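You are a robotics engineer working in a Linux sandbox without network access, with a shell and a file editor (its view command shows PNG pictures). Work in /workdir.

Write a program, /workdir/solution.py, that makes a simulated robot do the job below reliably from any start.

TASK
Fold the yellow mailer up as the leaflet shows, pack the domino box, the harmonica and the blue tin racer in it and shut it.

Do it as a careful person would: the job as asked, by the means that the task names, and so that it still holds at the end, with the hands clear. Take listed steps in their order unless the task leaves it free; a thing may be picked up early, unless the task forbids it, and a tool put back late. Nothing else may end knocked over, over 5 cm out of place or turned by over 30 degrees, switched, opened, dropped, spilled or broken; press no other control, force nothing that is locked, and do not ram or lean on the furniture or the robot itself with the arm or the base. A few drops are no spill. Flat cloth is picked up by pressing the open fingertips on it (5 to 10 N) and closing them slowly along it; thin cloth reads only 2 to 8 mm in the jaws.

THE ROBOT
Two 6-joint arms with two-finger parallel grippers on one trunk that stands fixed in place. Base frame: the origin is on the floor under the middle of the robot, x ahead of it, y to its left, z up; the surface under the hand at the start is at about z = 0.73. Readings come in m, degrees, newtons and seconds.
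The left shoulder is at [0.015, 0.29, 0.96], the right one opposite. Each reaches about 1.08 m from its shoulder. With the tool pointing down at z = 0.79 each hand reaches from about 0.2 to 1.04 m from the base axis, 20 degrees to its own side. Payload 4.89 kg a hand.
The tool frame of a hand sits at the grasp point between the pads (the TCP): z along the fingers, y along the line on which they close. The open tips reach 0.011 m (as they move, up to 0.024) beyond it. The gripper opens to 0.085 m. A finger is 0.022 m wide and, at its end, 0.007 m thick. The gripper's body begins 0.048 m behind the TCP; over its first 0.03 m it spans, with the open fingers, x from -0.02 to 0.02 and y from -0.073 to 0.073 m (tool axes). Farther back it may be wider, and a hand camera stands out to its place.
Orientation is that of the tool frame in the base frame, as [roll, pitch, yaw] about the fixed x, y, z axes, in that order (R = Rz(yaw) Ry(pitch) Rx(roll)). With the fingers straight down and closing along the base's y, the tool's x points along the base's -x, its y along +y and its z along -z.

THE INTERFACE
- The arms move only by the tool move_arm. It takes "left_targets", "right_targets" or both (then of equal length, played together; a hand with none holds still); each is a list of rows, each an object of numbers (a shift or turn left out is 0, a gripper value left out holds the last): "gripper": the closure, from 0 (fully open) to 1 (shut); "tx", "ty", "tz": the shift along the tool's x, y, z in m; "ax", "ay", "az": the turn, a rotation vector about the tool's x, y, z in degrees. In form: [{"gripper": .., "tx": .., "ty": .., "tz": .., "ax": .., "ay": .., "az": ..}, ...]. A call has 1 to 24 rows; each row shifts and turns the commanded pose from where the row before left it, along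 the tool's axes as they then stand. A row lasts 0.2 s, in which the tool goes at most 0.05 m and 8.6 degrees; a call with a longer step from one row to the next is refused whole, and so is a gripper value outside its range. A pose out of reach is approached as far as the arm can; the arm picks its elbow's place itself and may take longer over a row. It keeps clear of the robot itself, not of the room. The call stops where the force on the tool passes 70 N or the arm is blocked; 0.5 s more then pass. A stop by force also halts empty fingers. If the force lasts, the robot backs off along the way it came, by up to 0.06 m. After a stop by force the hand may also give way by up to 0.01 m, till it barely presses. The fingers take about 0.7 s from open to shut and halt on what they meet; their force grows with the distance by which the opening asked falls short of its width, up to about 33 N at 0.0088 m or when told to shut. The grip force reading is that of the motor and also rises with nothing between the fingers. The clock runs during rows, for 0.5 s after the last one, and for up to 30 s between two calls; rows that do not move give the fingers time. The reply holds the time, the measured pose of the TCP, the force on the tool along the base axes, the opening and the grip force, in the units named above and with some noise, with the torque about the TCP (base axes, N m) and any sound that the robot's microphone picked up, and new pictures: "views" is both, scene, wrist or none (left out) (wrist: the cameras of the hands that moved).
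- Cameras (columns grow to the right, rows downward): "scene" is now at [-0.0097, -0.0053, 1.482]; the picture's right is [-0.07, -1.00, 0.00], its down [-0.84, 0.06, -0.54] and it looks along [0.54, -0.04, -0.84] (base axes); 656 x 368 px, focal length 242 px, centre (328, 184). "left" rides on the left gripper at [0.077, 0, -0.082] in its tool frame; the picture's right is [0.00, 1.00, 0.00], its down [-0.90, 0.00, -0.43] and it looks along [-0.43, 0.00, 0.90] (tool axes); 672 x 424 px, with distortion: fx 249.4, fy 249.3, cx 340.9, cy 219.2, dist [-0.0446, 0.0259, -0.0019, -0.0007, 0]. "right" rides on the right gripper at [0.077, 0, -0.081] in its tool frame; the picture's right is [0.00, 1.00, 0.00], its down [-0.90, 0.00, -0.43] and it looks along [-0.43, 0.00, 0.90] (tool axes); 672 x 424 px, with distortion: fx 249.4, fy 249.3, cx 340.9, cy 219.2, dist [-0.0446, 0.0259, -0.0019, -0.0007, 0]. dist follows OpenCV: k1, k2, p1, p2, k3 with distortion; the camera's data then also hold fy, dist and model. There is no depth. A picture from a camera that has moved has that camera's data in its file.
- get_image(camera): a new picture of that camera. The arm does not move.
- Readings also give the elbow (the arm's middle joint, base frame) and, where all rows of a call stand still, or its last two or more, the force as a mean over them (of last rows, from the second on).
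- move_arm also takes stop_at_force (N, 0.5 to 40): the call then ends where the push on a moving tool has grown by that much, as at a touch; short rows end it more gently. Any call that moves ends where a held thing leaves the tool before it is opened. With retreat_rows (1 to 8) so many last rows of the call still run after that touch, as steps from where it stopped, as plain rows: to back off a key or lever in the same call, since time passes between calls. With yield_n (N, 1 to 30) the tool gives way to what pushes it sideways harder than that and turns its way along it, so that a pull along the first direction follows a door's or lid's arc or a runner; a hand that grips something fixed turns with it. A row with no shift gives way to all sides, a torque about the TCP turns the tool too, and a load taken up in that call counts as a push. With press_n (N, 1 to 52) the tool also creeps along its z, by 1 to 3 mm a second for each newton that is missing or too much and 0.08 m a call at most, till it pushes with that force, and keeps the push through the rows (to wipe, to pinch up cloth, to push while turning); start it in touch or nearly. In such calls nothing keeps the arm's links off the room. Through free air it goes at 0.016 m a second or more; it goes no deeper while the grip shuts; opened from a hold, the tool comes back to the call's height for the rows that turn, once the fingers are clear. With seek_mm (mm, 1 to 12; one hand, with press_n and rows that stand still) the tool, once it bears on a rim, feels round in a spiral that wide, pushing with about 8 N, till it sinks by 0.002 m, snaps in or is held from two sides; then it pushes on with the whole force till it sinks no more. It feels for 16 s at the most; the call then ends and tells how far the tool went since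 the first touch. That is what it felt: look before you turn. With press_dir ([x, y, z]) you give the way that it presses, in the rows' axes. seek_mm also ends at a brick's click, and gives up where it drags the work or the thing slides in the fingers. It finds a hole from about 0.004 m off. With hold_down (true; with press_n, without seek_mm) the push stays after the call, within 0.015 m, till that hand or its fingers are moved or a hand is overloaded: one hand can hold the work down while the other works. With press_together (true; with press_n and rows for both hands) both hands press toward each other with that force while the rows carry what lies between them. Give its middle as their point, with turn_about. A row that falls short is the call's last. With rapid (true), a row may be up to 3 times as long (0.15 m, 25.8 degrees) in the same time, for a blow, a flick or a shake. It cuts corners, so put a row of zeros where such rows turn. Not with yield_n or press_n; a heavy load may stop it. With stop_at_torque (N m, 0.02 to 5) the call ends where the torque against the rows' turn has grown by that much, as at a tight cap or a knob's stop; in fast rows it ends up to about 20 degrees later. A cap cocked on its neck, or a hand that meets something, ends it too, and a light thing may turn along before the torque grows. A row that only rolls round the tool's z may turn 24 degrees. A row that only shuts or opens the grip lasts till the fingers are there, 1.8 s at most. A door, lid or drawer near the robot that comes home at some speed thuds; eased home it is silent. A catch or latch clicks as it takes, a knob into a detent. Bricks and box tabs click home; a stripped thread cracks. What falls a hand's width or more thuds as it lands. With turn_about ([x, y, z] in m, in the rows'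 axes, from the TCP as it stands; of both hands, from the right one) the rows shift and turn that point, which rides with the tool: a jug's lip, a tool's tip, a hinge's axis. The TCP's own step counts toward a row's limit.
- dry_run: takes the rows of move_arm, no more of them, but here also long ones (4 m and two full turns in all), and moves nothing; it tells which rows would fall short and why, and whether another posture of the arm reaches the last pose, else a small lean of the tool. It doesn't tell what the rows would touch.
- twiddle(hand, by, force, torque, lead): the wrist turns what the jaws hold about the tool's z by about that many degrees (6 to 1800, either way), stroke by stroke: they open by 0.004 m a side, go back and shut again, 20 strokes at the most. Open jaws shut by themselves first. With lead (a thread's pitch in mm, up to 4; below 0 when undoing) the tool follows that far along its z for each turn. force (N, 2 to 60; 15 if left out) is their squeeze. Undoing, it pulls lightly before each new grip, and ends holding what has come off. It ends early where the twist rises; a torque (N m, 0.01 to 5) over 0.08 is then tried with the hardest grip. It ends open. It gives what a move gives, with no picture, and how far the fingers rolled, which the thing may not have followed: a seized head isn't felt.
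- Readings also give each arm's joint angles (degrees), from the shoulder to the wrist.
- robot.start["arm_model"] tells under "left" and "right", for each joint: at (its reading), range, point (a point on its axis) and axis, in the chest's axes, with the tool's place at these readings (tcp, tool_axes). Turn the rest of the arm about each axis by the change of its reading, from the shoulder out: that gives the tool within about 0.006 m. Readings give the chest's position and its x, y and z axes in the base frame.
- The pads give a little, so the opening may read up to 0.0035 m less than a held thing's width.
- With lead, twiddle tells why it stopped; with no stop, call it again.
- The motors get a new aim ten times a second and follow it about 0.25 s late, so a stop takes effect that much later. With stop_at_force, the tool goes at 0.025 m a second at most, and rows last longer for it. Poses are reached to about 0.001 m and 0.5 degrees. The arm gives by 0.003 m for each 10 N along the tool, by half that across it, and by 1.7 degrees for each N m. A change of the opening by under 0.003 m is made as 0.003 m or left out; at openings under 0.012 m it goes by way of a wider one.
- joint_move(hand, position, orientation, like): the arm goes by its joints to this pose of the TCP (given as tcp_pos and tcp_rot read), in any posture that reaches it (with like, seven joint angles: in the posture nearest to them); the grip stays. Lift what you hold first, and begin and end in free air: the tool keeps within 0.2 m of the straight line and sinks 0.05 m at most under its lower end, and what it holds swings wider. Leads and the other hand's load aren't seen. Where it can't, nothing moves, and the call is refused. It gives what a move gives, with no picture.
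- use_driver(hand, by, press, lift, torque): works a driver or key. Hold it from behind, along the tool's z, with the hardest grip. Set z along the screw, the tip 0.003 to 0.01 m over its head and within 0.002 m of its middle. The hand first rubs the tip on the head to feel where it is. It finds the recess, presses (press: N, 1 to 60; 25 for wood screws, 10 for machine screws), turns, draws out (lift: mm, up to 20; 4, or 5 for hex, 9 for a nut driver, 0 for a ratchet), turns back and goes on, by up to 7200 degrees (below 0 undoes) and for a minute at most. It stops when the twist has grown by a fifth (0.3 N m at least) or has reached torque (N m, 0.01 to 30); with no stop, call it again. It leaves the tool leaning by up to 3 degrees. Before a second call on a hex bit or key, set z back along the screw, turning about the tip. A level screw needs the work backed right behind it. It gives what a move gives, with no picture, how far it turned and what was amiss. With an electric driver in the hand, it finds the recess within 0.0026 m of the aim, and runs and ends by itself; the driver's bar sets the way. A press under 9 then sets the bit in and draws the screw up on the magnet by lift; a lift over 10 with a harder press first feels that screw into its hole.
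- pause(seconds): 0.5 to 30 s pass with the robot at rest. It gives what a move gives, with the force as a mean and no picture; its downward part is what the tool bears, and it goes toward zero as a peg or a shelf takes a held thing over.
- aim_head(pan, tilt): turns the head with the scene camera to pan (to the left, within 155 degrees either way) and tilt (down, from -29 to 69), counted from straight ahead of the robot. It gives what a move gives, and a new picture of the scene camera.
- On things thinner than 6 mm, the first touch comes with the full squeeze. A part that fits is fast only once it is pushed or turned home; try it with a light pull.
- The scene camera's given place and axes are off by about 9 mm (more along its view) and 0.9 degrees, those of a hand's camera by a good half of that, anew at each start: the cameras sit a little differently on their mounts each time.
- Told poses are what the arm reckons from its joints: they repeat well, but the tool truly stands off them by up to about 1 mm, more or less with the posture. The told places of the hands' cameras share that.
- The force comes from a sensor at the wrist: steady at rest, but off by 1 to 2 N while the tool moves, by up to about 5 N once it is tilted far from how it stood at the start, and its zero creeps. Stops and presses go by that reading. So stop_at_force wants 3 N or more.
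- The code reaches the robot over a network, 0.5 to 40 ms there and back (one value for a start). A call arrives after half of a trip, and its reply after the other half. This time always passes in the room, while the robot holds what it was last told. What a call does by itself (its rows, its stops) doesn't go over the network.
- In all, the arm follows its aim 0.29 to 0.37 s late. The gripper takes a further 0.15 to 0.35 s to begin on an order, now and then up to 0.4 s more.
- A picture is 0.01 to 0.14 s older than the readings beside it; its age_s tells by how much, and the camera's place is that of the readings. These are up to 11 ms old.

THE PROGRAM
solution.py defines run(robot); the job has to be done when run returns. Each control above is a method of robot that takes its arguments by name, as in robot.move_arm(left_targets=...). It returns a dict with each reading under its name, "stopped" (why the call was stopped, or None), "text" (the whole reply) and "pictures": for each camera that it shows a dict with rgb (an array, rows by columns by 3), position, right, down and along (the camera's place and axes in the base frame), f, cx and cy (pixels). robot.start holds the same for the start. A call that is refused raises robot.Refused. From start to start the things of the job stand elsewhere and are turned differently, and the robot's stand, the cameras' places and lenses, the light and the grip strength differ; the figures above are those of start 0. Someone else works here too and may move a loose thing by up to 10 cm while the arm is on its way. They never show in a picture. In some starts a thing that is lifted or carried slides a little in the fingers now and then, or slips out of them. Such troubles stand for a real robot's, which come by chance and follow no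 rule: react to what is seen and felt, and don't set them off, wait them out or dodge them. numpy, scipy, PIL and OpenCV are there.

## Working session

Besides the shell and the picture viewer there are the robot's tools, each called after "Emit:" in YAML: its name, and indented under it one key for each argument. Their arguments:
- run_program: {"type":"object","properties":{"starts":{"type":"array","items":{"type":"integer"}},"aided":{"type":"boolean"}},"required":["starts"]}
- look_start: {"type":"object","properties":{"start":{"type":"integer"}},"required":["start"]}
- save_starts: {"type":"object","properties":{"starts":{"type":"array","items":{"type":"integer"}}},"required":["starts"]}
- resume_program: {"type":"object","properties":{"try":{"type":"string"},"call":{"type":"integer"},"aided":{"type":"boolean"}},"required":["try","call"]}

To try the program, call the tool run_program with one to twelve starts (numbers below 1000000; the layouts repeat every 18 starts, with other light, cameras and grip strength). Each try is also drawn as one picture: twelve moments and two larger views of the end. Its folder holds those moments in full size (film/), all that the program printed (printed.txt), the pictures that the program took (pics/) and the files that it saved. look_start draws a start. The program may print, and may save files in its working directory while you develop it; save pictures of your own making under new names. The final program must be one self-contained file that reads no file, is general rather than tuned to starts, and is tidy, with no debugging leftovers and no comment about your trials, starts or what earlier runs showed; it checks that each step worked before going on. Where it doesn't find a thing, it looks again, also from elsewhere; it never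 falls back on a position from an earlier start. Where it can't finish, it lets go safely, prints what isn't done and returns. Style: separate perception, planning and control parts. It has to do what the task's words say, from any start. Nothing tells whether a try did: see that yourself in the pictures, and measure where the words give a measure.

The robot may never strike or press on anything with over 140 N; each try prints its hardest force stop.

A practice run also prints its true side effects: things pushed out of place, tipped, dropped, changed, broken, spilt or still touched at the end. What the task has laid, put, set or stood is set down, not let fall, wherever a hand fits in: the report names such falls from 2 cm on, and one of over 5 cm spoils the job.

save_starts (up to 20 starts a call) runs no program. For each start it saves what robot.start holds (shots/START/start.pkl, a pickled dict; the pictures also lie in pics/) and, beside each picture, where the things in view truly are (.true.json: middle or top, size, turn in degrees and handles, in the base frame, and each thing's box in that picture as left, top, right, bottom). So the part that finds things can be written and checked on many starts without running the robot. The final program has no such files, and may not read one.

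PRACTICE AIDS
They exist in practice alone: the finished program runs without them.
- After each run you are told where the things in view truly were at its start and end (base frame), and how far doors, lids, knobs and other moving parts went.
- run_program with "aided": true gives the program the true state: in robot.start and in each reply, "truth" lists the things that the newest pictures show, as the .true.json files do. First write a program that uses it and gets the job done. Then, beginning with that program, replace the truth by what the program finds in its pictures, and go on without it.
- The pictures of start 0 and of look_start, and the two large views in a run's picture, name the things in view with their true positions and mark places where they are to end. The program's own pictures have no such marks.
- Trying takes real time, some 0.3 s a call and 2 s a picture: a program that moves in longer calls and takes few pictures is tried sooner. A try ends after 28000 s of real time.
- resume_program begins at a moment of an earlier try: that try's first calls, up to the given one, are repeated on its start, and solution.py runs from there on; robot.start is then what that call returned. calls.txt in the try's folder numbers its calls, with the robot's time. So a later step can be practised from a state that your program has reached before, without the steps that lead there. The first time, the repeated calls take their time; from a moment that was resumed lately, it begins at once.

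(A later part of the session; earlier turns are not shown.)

```bash
cd /workdir; cat > tmp/geo.py <<'E'
import json,pickle,numpy as np,collections
acc=collections.defaultdict(list); meta={}
for i in range(18):
    T={}
    for c in ['scene','left','right']:
        for x in json.load(open(f'shots/{i}/pics/000_{c}.true.json'))['things']: T[x['name']]=x
    m=T['yellow mailer']; c=np.array(m['centre'])
    ax=T['yellow mailer lid']['pivot'] if 'yellow mailer lid' in T else None
    a=np.radians(m['yaw']); u=np.array([np.cos(a),np.sin(a),0]); v=np.array([-np.sin(a),np.cos(a),0]); R=np.array([u,v,[0,0,1]])
    for n,x in T.items():
        if n.startswith('yellow mailer') :
            for k in ['centre','top','pivot']:
                if k in x: acc[n,k].append(R@(np.array(x[k])-c))
            if 'axis' in x: acc[n,'axis'].append(R@np.array(x['axis'])); meta[n]=x['shut_open']
            if 'handles' in x: acc[n,'h'].append(R@(np.array(x['handles'][0])-c))
        else: meta[n]=None
for k in sorted(acc): print(k,len(acc[k]),np.round(np.mean(acc[k],0)*1000,1),meta.get(k[0]))
print(meta.keys())
E
python3 tmp/geo.py; python3 -c "import scipy,cv2,numpy;print(scipy.__version__,cv2.__version__,numpy.__version__)"; python3 -c "import matplotlib" ; python3 -c "import mujoco"; which gcc g++ cc
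```

```text
('yellow mailer', 'centre') 18 [0. 0. 0.] None
('yellow mailer back wall', 'axis') 18 [9.998e+02 8.000e-01 0.000e+00] [90.0, 0.0]
('yellow mailer back wall', 'centre') 18 [-0.1 94.   0. ] [90.0, 0.0]
('yellow mailer back wall', 'pivot') 18 [-0.2 61.4  0. ] [90.0, 0.0]
('yellow mailer front wall', 'axis') 1 [-1001.2    -4.7     0. ] [90.0, 0.0]
('yellow mailer front wall', 'centre') 1 [  0.3 -93.7   0. ] [90.0, 0.0]
('yellow mailer front wall', 'pivot') 1 [  0.3 -61.1   0. ] [90.0, 0.0]
('yellow mailer inside', 'top') 18 [-0.1  4.   2. ] None
('yellow mailer left back ear', 'axis') 18 [-8.000e-01  9.998e+02  0.000e+00] [90.0, 0.0]
('yellow mailer left back ear', 'centre') 18 [-127.7   92.5    0. ] [90.0, 0.0]
('yellow mailer left back ear', 'h') 18 [-149.5   88.6    0. ] [90.0, 0.0]
('yellow mailer left back ear', 'pivot') 18 [-99.9  94.7   0. ] [90.0, 0.0]
('yellow mailer left front ear', 'axis') 3 [ -1.6 999.2   0. ] [90.0, 0.0]
('yellow mailer left front ear', 'centre') 3 [-127.6  -92.7    0. ] [90.0, 0.0]
('yellow mailer left front ear', 'h') 3 [-149.8  -89.1    0. ] [90.0, 0.0]
('yellow mailer left front ear', 'pivot') 3 [-99.8 -94.8   0. ] [90.0, 0.0]
('yellow mailer left inner wall', 'axis') 8 [ -2.8 999.6   0. ] [90.0, 0.0]
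('yellow mailer left inner wall', 'centre') 8 [-207.4   -0.4    0. ] [90.0, 0.0]
('yellow mailer left inner wall', 'h') 8 [-231.6   -0.4    0. ] [90.0, 0.0]
('yellow mailer left inner wall', 'pivot') 8 [-175.3   -0.3    0. ] [90.0, 0.0]
('yellow mailer left lid wing', 'axis') 17 [-5.000e-01  9.997e+02  0.000e+00] [90.0, 0.0]
('yellow mailer left lid wing', 'centre') 17 [-116.3  186.9    0. ] [90.0, 0.0]
('yellow mailer left lid wing', 'h') 17 [-140.   199.7    0. ] [90.0, 0.0]
('yellow mailer left lid wing', 'pivot') 17 [-92.  184.6   0. ] [90.0, 0.0]
('yellow mailer left outer wall', 'axis') 14 [-1.0000e+00  1.0003e+03  0.0000e+00] [90.0, 0.0]
('yellow mailer left outer wall', 'centre') 14 [-1.361e+02 -1.000e-01  0.000e+00] [90.0, 0.0]
('yellow mailer left outer wall', 'pivot') 14 [-1.034e+02 -1.000e-01  0.000e+00] [90.0, 0.0]
('yellow mailer left wall top', 'axis') 9 [  -2.  1000.1    0. ] [90.0, 0.0]
('yellow mailer left wall top', 'centre') 9 [-1.72e+02 -1.00e-01  0.00e+00] [90.0, 0.0]
('yellow mailer left wall top', 'pivot') 9 [-1.683e+02 -1.000e-01  0.000e+00] [90.0, 0.0]
('yellow mailer lid', 'axis') 17 [9.997e+02 5.000e-01 0.000e+00] [90.0, 0.0]
('yellow mailer lid', 'centre') 17 [ -0.  186.3   0. ] [90.0, 0.0]
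('yellow mailer lid', 'pivot') 17 [-1.000e-01  1.263e+02  0.000e+00] [90.0, 0.0]
('yellow mailer right back ear', 'axis') 12 [    0.  -1000.2     0. ] [90.0, 0.0]
('yellow mailer right back ear', 'centre') 12 [127.4  92.5   0. ] [90.0, 0.0]
('yellow mailer right back ear', 'h') 12 [149.4  88.5   0. ] [90.0, 0.0]
('yellow mailer right back ear', 'pivot') 12 [100.   94.5   0. ] [90.0, 0.0]
('yellow mailer right front ear', 'axis') 1 [    4.7 -1001.2     0. ] [90.0, 0.0]
('yellow mailer right front ear', 'centre') 1 [127.6 -91.4   0. ] [90.0, 0.0]
('yellow mailer right front ear', 'h') 1 [149.2 -87.6   0. ] [90.0, 0.0]
('yellow mailer right front ear', 'pivot') 1 [ 99.7 -93.9   0. ] [90.0, 0.0]
('yellow mailer right inner wall', 'axis') 5 [  -2.2 -999.8    0. ] [90.0, 0.0]
('yellow mailer right inner wall', 'centre') 5 [207.4  -0.5   0. ] [90.0, 0.0]
('yellow mailer right inner wall', 'h') 5 [231.5  -0.7   0. ] [90.0, 0.0]
('yellow mailer right inner wall', 'pivot') 5 [175.4  -0.8   0. ] [90.0, 0.0]
('yellow mailer right lid wing', 'axis') 16 [ 8.e-01 -1.e+03  0.e+00] [90.0, 0.0]
('yellow mailer right lid wing', 'centre') 16 [116.3 187.3   0. ] [90.0, 0.0]
('yellow mailer right lid wing', 'h') 16 [140.  199.8   0. ] [90.0, 0.0]
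('yellow mailer right lid wing', 'pivot') 16 [ 91.8 184.9   0. ] [90.0, 0.0]
('yellow mailer right outer wall', 'axis') 8 [-6.000e-01 -9.999e+02  0.000e+00] [90.0, 0.0]
('yellow mailer right outer wall', 'centre') 8 [135.8  -0.3   0. ] [90.0, 0.0]
('yellow mailer right outer wall', 'pivot') 8 [103.   -0.2   0. ] [90.0, 0.0]
('yellow mailer right wall top', 'axis') 7 [ 7.00e-01 -9.99e+02  0.00e+00] [90.0, 0.0]
('yellow mailer right wall top', 'centre') 7 [171.5   0.2   0. ] [90.0, 0.0]
('yellow mailer right wall top', 'pivot') 7 [168.2   0.2   0. ] [90.0, 0.0]
('yellow mailer tuck flap', 'axis') 16 [9.999e+02 7.000e-01 0.000e+00] [90.0, 0.0]
('yellow mailer tuck flap', 'centre') 16 [-1.00e-01  2.75e+02  0.00e+00] [90.0, 0.0]
('yellow mailer tuck flap', 'h') 16 [-1.000e-01  2.961e+02  0.000e+00] [90.0, 0.0]
('yellow mailer tuck flap', 'pivot') 16 [-1.00e-01  2.46e+02  0.00e+00] [90.0, 0.0]
dict_keys(['domino box', 'harmonica', 'blue tin racer', 'posting board', 'yellow mailer lid', 'yellow mailer back wall', 'yellow mailer tuck flap', 'yellow mailer right lid wing', 'yellow mailer left lid wing', 'yellow mailer right back ear', 'yellow mailer left back ear', 'yellow mailer right outer wall', 'yellow mailer left outer wall', 'mailer leaflet', 'yellow mailer right wall top', 'yellow mailer left inner wall', 'yellow mailer left wall top', 'yellow mailer left front ear', 'yellow mailer right inner wall', 'yellow mailer front wall', 'yellow mailer right front ear'])
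1.16.1 4.12.0 2.3.5Traceback (most recent call last):
  File "<string>", line 1, in <module>
    import matplotlib
ModuleNotFoundError: No module named 'matplotlib'
which: no gcc in (/usr/local/sbin:/usr/local/bin:/usr/sbin:/usr/bin:/sbin:/bin)
which: no g++ in (/usr/local/sbin:/usr/local/bin:/usr/sbin:/usr/bin:/sbin:/bin)
which: no cc in (/usr/local/sbin:/usr/local/bin:/usr/sbin:/usr/bin:/sbin:/bin)
```

```bash
cd /workdir; cat > lib0.py <<'E'
import numpy as np, cv2, pickle, json
from scipy.spatial.transform import Rotation as Rot
def R_of(rpy): return Rot.from_euler('xyz',rpy,degrees=True).as_matrix()
def rpy_of(R): return Rot.from_matrix(R).as_euler('xyz',degrees=True)
class Bot:
    def __init__(s,robot):
        s.r=robot; s.last=robot.start
        s.p={h:np.array(robot.start[h+'_tcp_pos']) for h in ('left','right')}
        s.R={h:R_of(robot.start[h+'_tcp_rot']) for h in ('left','right')}
    def rows(s,h,p,R,g=None,n=None,step=0.045):
        p0,R0=s.p[h],s.R[h]
        rv=Rot.from_matrix(R0.T@R).as_rotvec(degrees=True)
        n=n or int(max(1,np.ceil(np.linalg.norm(p-p0)/step),np.ceil(np.linalg.norm(rv)/8)))
        out=[];Rc=R0
        for i in range(n):
            t=Rc.T@((p-p0)/n); a=rv/n
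            row=dict(tx=t[0],ty=t[1],tz=t[2],ax=a[0],ay=a[1],az=a[2])
            if g is not None: row['gripper']=g
            out.append({k:float(v) for k,v in row.items()}); Rc=Rc@Rot.from_rotvec(a,degrees=True).as_matrix()
        return out
    def go(s,h,p,R,g=None,**kw):
        p=np.array(p,float); rows=s.rows(h,p,R,g)
        for i in range(0,len(rows),24):
            s.last=s.r.move_arm(**{h+'_targets':rows[i:i+24]},**kw)
        s.p[h]=np.array(s.last[h+'_tcp_pos']); s.R[h]=R_of(s.last[h+'_tcp_rot'])
        print(h,s.p[h],s.last[h+'_tcp_rot'],s.last['stopped'],s.last[h+'_contact_force'])
        return s.last
def frame(z,x):
    z=np.array(z,float);z/=np.linalg.norm(z);x=np.array(x,float);x=x-z*(x@z);x/=np.linalg.norm(x)
    return np.column_stack([x,np.cross(z,x),z])
E
cat lib0.py > solution.py; cat >> solution.py <<'E'
def run(robot):
    b=Bot(robot)
    a=np.radians(-102);u=np.array([np.cos(a),np.sin(a),0]);v=np.array([-np.sin(a),np.cos(a),0]);Z=np.array([0,0,1.])
    c=np.array([.379,.152,.731])
    # leaflet
    a2=np.radians(-107);u2=np.array([np.cos(a2),np.sin(a2),0]);v2=np.array([-np.sin(a2),np.cos(a2),0])
    L=np.array([.843,.21,.863])
    R=frame(v2*np.cos(.25)-Z*np.sin(.25)+0,Z)
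    Rd=frame(-Z,-v)
    cam=np.array([.077,0,-.082])
    def campose(cp,along,up):
        along=along/np.linalg.norm(along)
        C=frame(along,up)
        K=frame([-.43,0,.9],[.9,0,.43])
        R=C@K.T
        return cp-R@cam,R
    for cp in [c+v*.1+Z*.36,c+v*0.0+Z*.22,c+v*.17+Z*.22,c-u*.15+Z*.2,c+u*.15+Z*.2]:
        p,R=campose(cp,-Z,-v)
        b.go('left',p,R); robot.get_image(camera='left')
    for du,dz in [(0,0),(-.11,.05),(.11,.05),(-.11,-.05),(.11,-.05)]:
        al=v2*np.cos(.6)-Z*np.sin(.6)
        tgt=L+u2*du+Z*dz+v2*(dz*.6-.02)
        p,R=campose(tgt-al*(0.27 if du==0 else .19),al,-v2)
        print(robot.dry_run(left_targets=b.rows('left',p,R,n=1))['text'])
        b.go('left',p,R); robot.get_image(camera='left')
E
```

```text
(no output)
```

Emit:
run_program:
  starts: [0]
  aided: true

```text
start 0: the program ran to its end; ended at 20 s after 25 calls; force stops 0; side effects: none; picture: runs/002_start0/film.png
truly, at the start (base frame, m): yellow mailer middle [0.379, 0.152, 0.731], turned -102.0 degrees; domino box middle [0.635, -0.277, 0.748], turned 74.0 degrees; yellow mailer inside top [0.383, 0.151, 0.733], turned -102.0 degrees; harmonica middle [0.475, -0.221, 0.748], turned 75.0 degrees; blue tin racer middle [0.55, -0.247, 0.748], turned 65.0 degrees; posting board middle [0.569, -0.254, 0.734], turned 71.0 degrees; yellow mailer lid middle [0.561, 0.112, 0.731], turned to -0.0 degrees (shut 90.0, open 0.0); yellow mailer back wall middle [0.471, 0.132, 0.731], turned to -0.0 degrees (shut 90.0, open 0.0); yellow mailer tuck flap middle [0.648, 0.093, 0.731], turned to -0.0 degrees (shut 90.0, open 0.0); yellow mailer right lid wing middle [0.537, -0.002, 0.731], turned to 0.0 degrees (shut 90.0, open 0.0); yellow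 mailer left lid wing middle [0.586, 0.225, 0.731], turned to 0.0 degrees (shut 90.0, open 0.0); yellow mailer right back ear middle [0.442, 0.008, 0.731], turned to 0.0 degrees (shut 90.0, open 0.0); yellow mailer left back ear middle [0.496, 0.257, 0.731], turned to 0.0 degrees (shut 90.0, open 0.0); yellow mailer right outer wall middle [0.35, 0.019, 0.731], turned to 0.0 degrees (shut 90.0, open 0.0); yellow mailer left outer wall middle [0.408, 0.285, 0.731], turned to 0.0 degrees (shut 90.0, open 0.0); mailer leaflet middle [0.843, 0.21, 0.863], turned -107.0 degrees
truly, at the end (base frame, m): yellow mailer middle [0.379, 0.152, 0.731], turned -102.0 degrees; domino box middle [0.635, -0.277, 0.748], turned 74.0 degrees; yellow mailer inside top [0.383, 0.151, 0.733], turned -102.0 degrees; harmonica middle [0.475, -0.221, 0.748], turned 75.0 degrees; blue tin racer middle [0.55, -0.247, 0.748], turned 65.0 degrees; mailer leaflet middle [0.843, 0.21, 0.863], turned -107.0 degrees; yellow mailer tuck flap middle [0.648, 0.093, 0.731], turned to -0.0 degrees (shut 90.0, open 0.0); yellow mailer lid middle [0.561, 0.112, 0.731], turned to -0.0 degrees (shut 90.0, open 0.0); yellow mailer left lid wing middle [0.586, 0.225, 0.731], turned to 0.0 degrees (shut 90.0, open 0.0); yellow mailer right lid wing middle [0.537, -0.002, 0.731], turned to 0.0 degrees (shut 90.0, open 0.0); posting board middle [0.569, -0.254, 0.734], turned 71.0 degrees; yellow mailer back wall middle [0.471, 0.132, 0.731], turned to -0.0 degrees (shut 90.0, open 0.0); yellow mailer left back ear middle [0.496, 0.257, 0.731], turned to 0.0 degrees (shut 90.0, open 0.0); yellow mailer right back ear middle [0.442, 0.008, 0.731], turned to 0.0 degrees (shut 90.0, open 0.0); yellow mailer left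 outer wall middle [0.408, 0.285, 0.731], turned to 0.0 degrees (shut 90.0, open 0.0); yellow mailer left wall top middle [0.415, 0.32, 0.731], turned to 0.0 degrees (shut 90.0, open 0.0)
truly, parts that move: yellow mailer lid turns from 90 (shut) to 0 (open) degrees: -0 at the start, -0 to -0 on the way, -0 at the end; yellow mailer back wall turns from 90 (shut) to 0 (open) degrees: -0 at the start, -0 to -0 on the way, -0 at the end; yellow mailer tuck flap turns from 90 (shut) to 0 (open) degrees: -0 at the start, -0 to -0 on the way, -0 at the end; yellow mailer right lid wing turns from 90 (shut) to 0 (open) degrees: 0 at the start, 0 to 0 on the way, 0 at the end; yellow mailer left lid wing turns from 90 (shut) to 0 (open) degrees: 0 at the start, 0 to 0 on the way, 0 at the end; yellow mailer right back ear turns from 90 (shut) to 0 (open) degrees: 0 at the start, 0 to 0 on the way, 0 at the end; yellow mailer left back ear turns from 90 (shut) to 0 (open) degrees: 0 at the start, 0 to 0 on the way, 0 at the end; yellow mailer right outer wall turns from 90 (shut) to 0 (open) degrees: 0 at the start, 0 to 0 on the way, 0 at the end
left [0.5106 0.1236 0.9838] [-179.9, -25.6, 167.9] None [1.3, 0.3, 0.8]
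left [0.4122 0.1451 0.8435] [-180.0, -25.5, 168.1] None [1.4, 0.7, 0.7]
left [0.579  0.1088 0.8441] [179.9, -25.6, 168.0] None [0.6, 0.5, 0.7]
left [0.4435 0.2928 0.8235] [-179.9, -25.3, 168.0] None [0.8, 0.2, 0.6]
left [ 0.3798 -0.0024  0.8236] [179.9, -25.5, 168.1] None [1.1, 1.0, 0.6]
every row is in reach
left [0.7159 0.2495 0.9822] [-179.7, 29.9, 162.9] None [-0.8, -1.0, -1.2]
every row is in reach
left [0.8366 0.3262 0.9889] [179.8, 30.1, 163.0] None [-0.8, -1.0, -1.1]
every row is in reach
left [0.7739 0.1166 0.9877] [179.9, 30.2, 162.9] None [-0.5, -0.8, -0.9]
every row is in reach
left [0.7806 0.3435 0.8872] [-179.9, 30.3, 162.9] None [-0.9, -1.1, -1.1]
every row is in reach
left [0.7165 0.1341 0.8882] [180.0, 29.9, 163.0] None [-0.9, -0.5, -0.7]
```

```bash
cd /workdir; ls runs/002_start0 runs/002_start0/*/; cat runs/002_start0/calls.txt | cut -c1-200 | head; cd runs/002_start0/pics; python3 -c "
import cv2,glob,numpy as np
f=sorted(glob.glob('*left.png'));print(f)
"
```

```text
runs/002_start0:
calls.txt
film
film.png
pics
printed.txt
solution.py

runs/002_start0/film/:
00_0s.png
01_0s.png
02_6s.png
03_6s.png
04_6s.png
05_11s.png
06_11s.png
07_17s.png
08_17s.png
09_17s.png
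10_20s.png
11_20s.png

runs/002_start0/pics/:
000_left.json
000_left.png
000_right.json
000_right.png
000_scene.json
000_scene.png
002_left.json
002_left.png
004_left.json
004_left.png
006_left.json
006_left.png
009_left.json
009_left.png
011_left.json
011_left.png
014_left.json
014_left.png
018_left.json
018_left.png
021_left.json
021_left.png
025_left.json
025_left.png
028_left.json
028_left.png
1 1.5 s move_arm
2 1.5 s get_image
3 3.0 s move_arm
4 3.0 s get_image
5 4.4 s move_arm
6 4.5 s get_image
7 6.3 s move_arm
8 6.4 s get_image
9 8.6 s move_arm
10 8.6 s get_image
['000_left.png', '002_left.png', '004_left.png', '006_left.png', '009_left.png', '011_left.png', '014_left.png', '018_left.png', '021_left.png', '025_left.png', '028_left.png']
```

View /workdir/runs/002_start0/film.png

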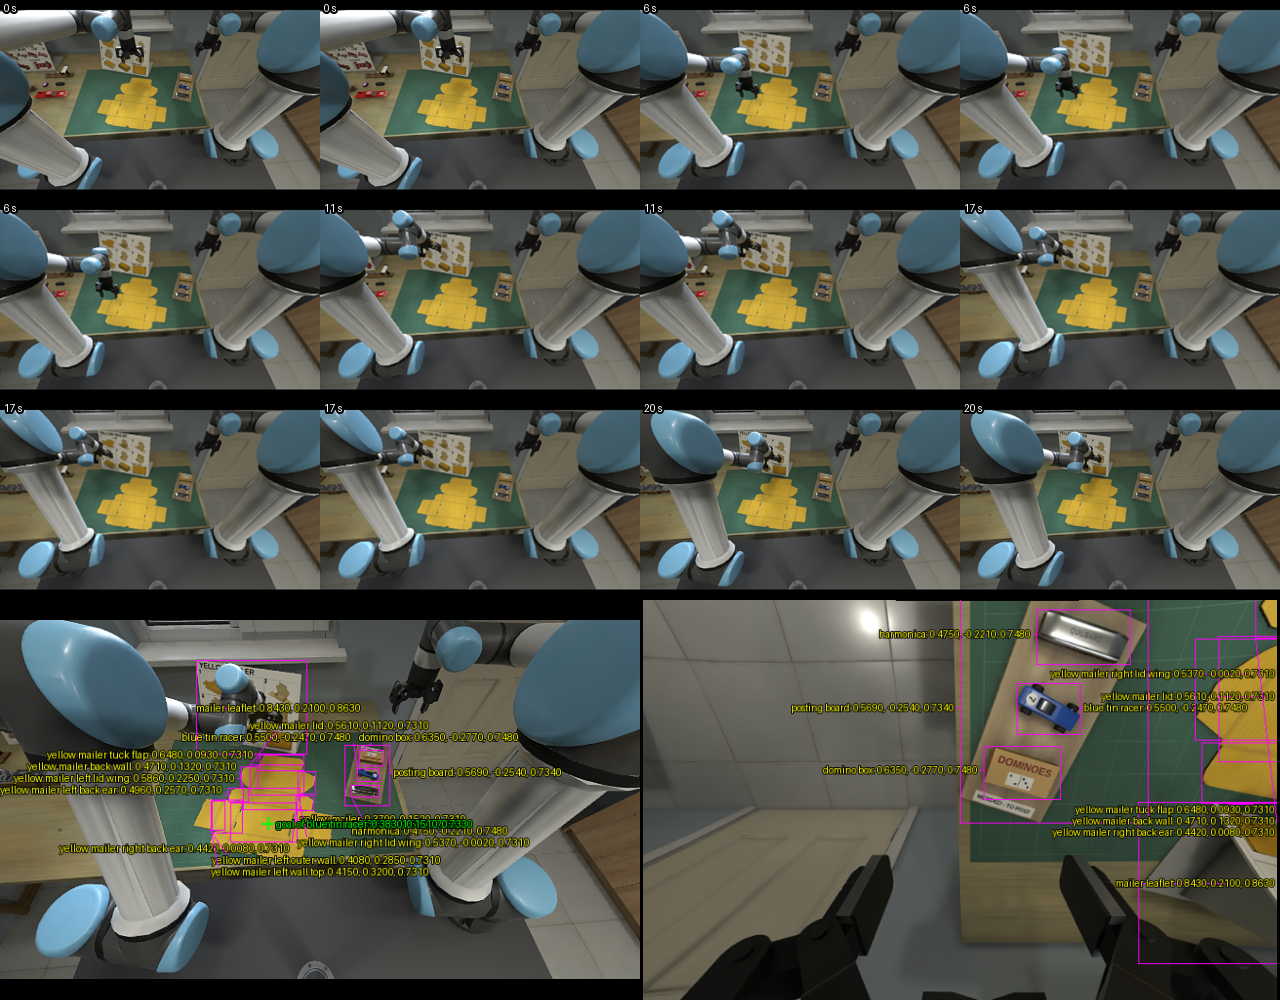

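```bash
cd /workdir/runs/002_start0/pics; python3 -c "
import cv2,glob,numpy as np
r=lambda n:cv2.rotate(cv2.imread(n+'_left.png'),cv2.ROTATE_180)
up=lambda a,s:cv2.resize(a,None,fx=s,fy=s,interpolation=cv2.INTER_CUBIC)
cv2.imwrite('/workdir/tmp/a.png',up(np.vstack([np.hstack([r('018'),r('021')]),np.hstack([r('025'),r('028')])]),1.45))
cv2.imwrite('/workdir/tmp/b.png',up(r('014'),2.6))
cv2.imwrite('/workdir/tmp/c.png',up(np.vstack([np.hstack([r('002'),r('004')]),np.hstack([r('006'),r('011')])]),1.45))
"
```

```text
(no output)
```

View /workdir/tmp/a.png

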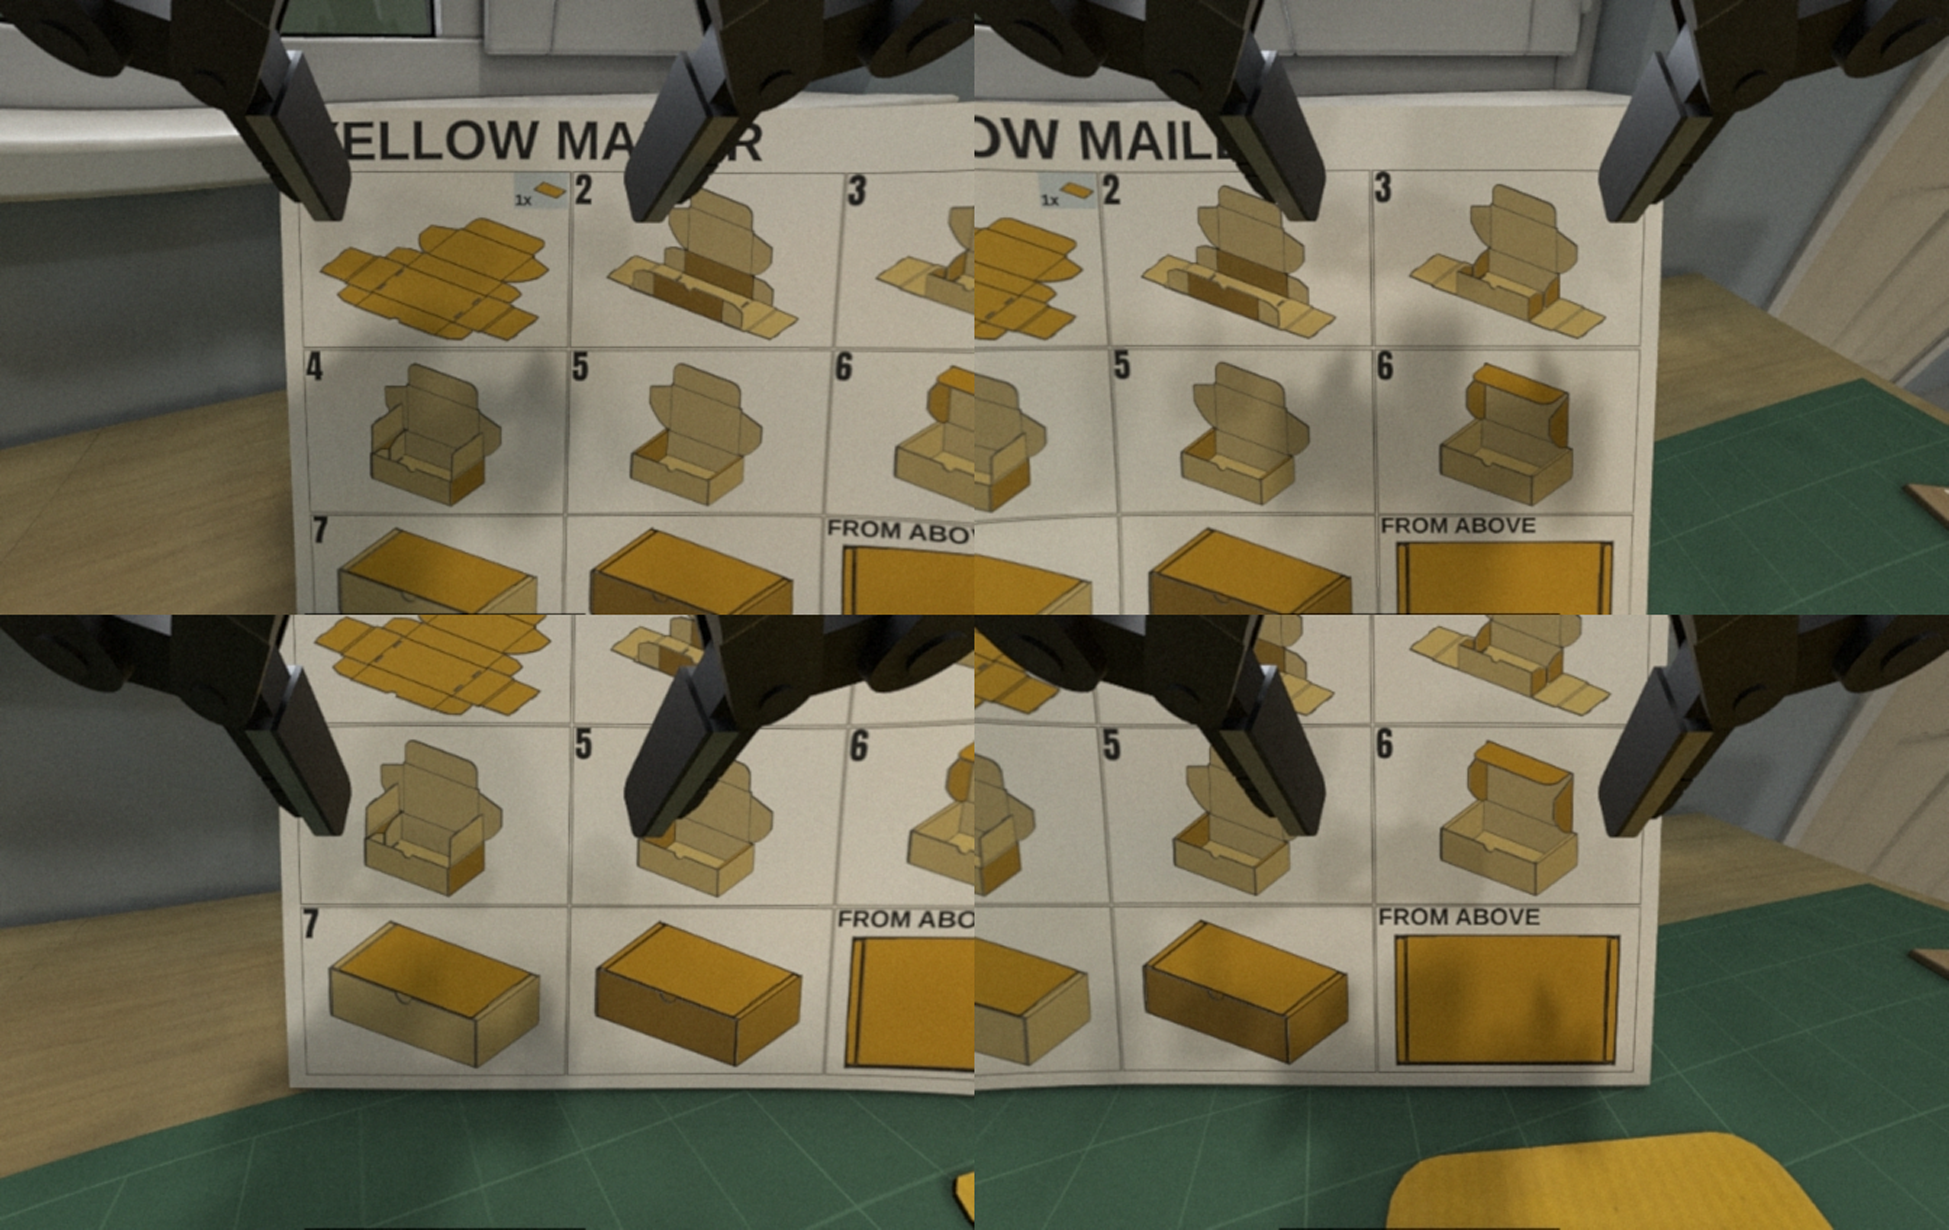

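View /workdir/tmp/b.png

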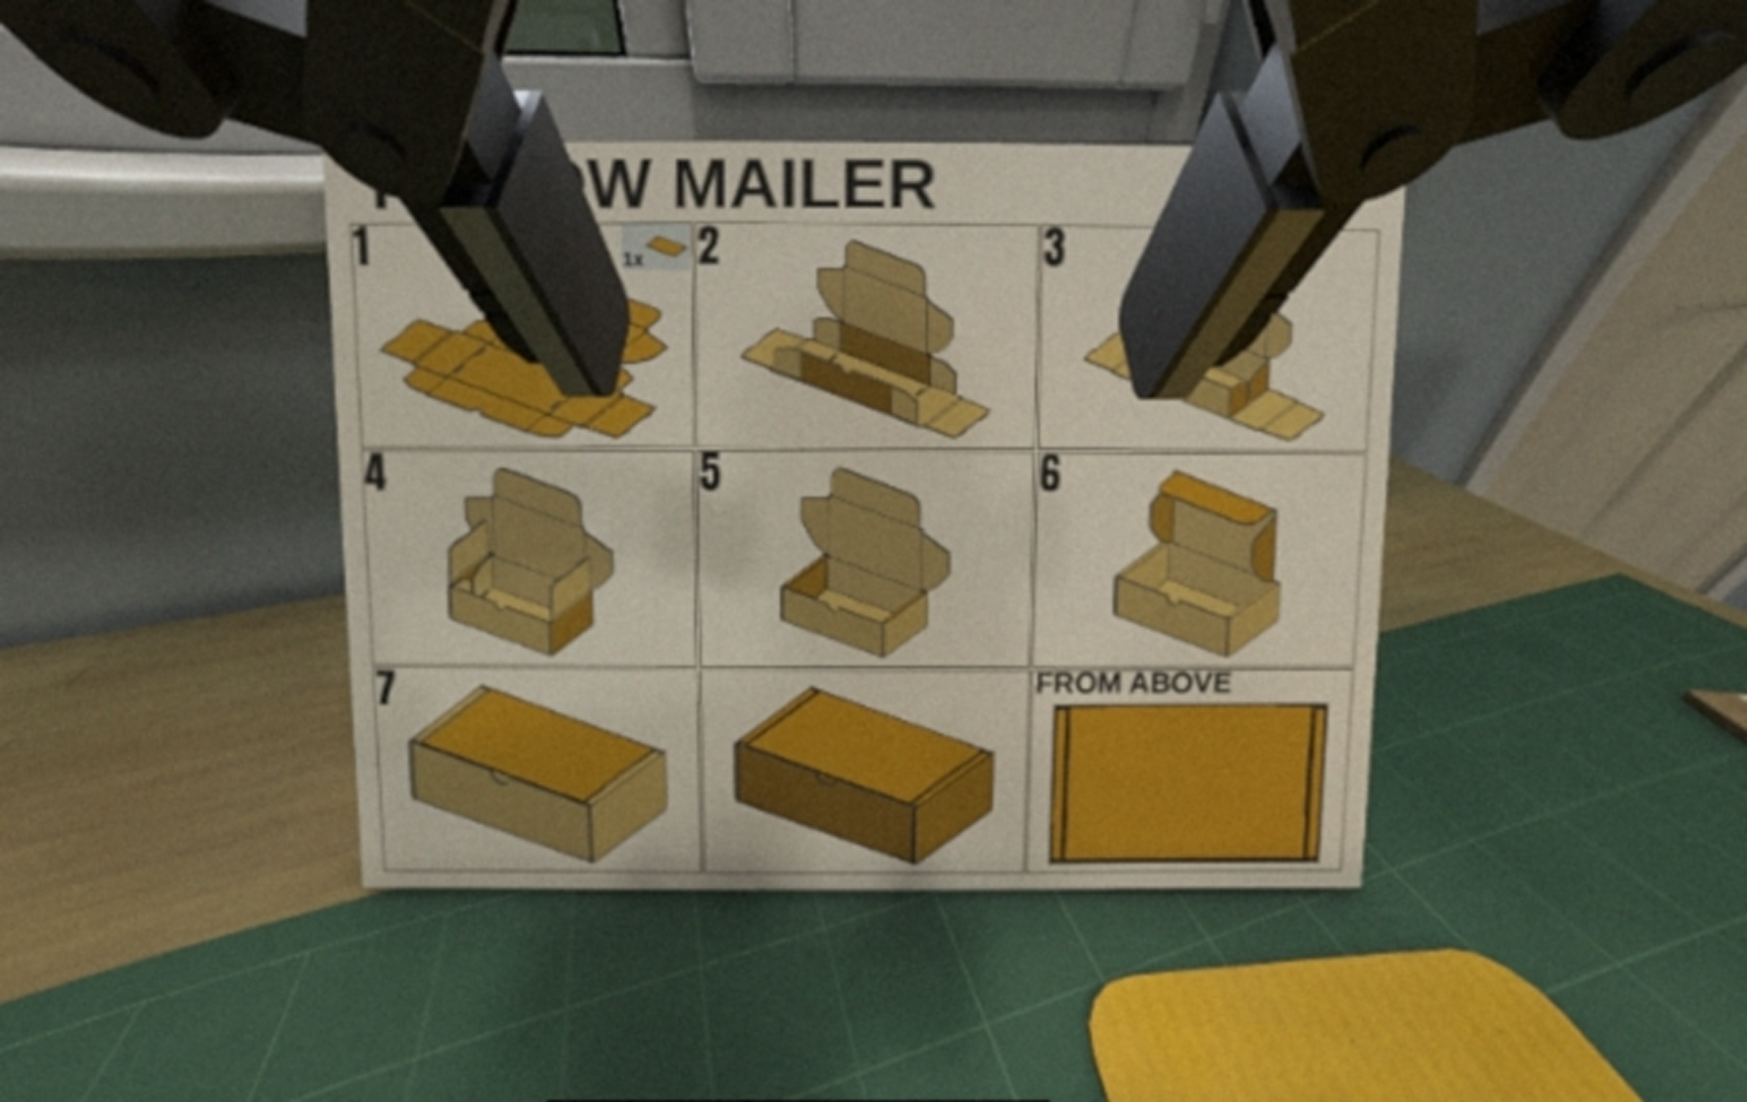

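View /workdir/tmp/c.png

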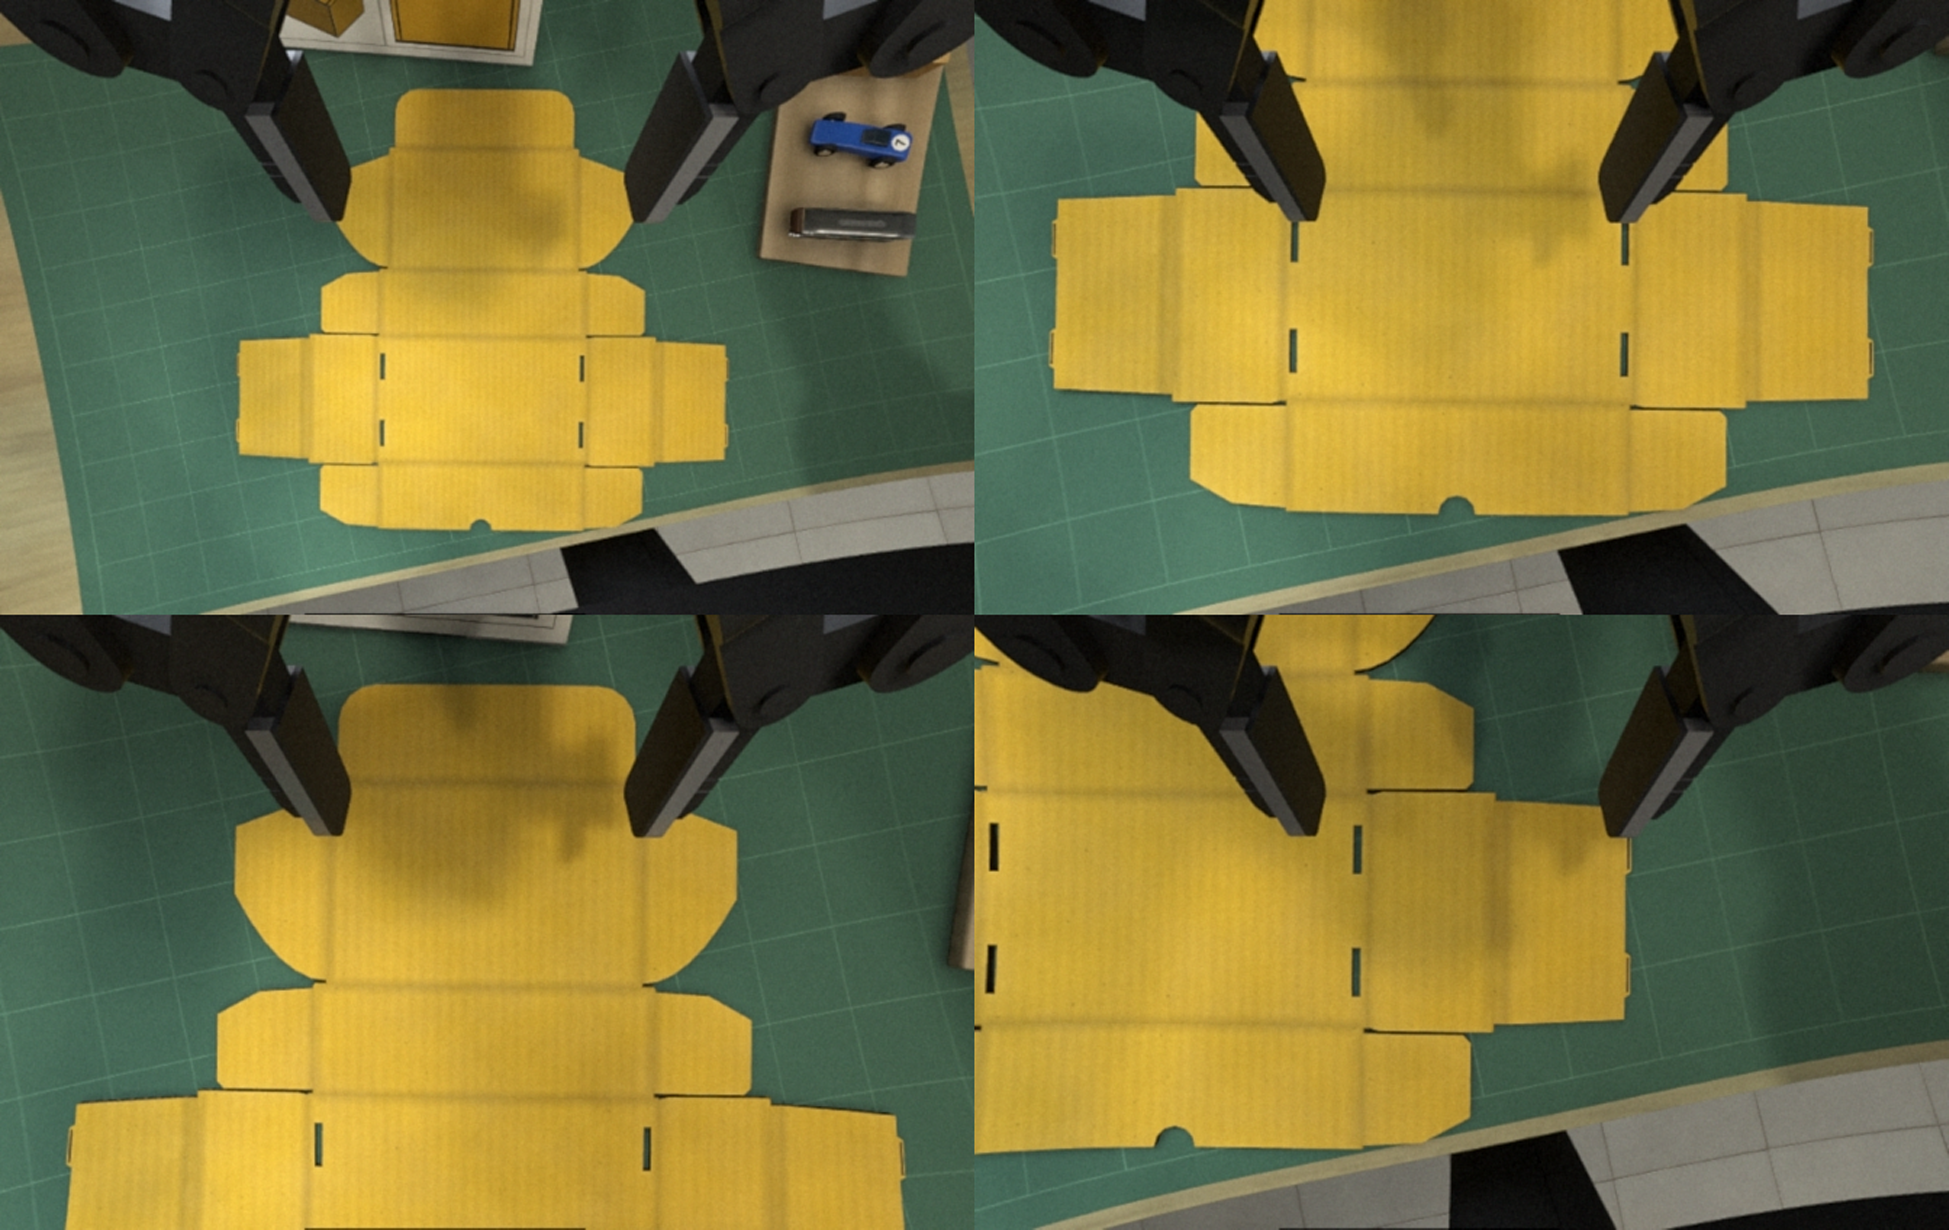

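```bash
cd /workdir; cat > tmp/ortho.py <<'E'
import cv2,json,numpy as np
def load(p):
    d=json.load(open(p+'.json')); d['rgb']=cv2.imread(p+'.png'); return d
def proj(cam,P):
    M=np.array([cam['right'],cam['down'],cam['along']]); q=(P-np.array(cam['position']))@M.T
    x=q[...,0]/q[...,2];y=q[...,1]/q[...,2]
    if 'dist' in cam:
        k1,k2,p1,p2,k3=cam['dist'];r=x*x+y*y;s=1+k1*r+k2*r*r+k3*r**3
        x,y=x*s+2*p1*x*y+p2*(r+2*x*x),y*s+p1*(r+2*y*y)+2*p2*x*y
    return np.stack([cam['f']*x+cam['cx'],cam.get('fy',cam['f'])*y+cam['cy']],-1)
def ortho(cam,c,yaw,ur,vr,s,z):
    a=np.radians(yaw);u=np.array([np.cos(a),np.sin(a),0]);v=np.array([-np.sin(a),np.cos(a),0])
    U,V=np.meshgrid(np.arange(ur[0],ur[1],1/s),np.arange(vr[1],vr[0],-1/s))
    P=np.array([c[0],c[1],z])+U[...,None]*u/1000+V[...,None]*v/1000
    px=proj(cam,P).astype(np.float32)
    im=cv2.remap(cam['rgb'],px[...,0],px[...,1],cv2.INTER_CUBIC)
    for x in range(int(np.ceil(ur[0]/10))*10,ur[1],10):
        for y in range(int(np.ceil(vr[0]/10))*10,vr[1],10):
            p=(int((x-ur[0])*s),int((vr[1]-y)*s)); cv2.circle(im,p,2 if x%50==0 and y%50==0 else 1,(255,0,0),-1)
            if x%50==0 and y%50==0: cv2.putText(im,f'{x},{y}',p,0,.4,(0,0,200))
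    return im
if __name__=='__main__':
    d='runs/002_start0/pics/'
    cv2.imwrite('tmp/a.png',ortho(load(d+'004_left'),(.379,.152),-102,(-260,260),(-140,90),3.7,.733))
    cv2.imwrite('tmp/b.png',ortho(load(d+'006_left'),(.379,.152),-102,(-180,180),(40,320),4.5,.733))
E
python3 tmp/ortho.py
```

```text
(no output)
```

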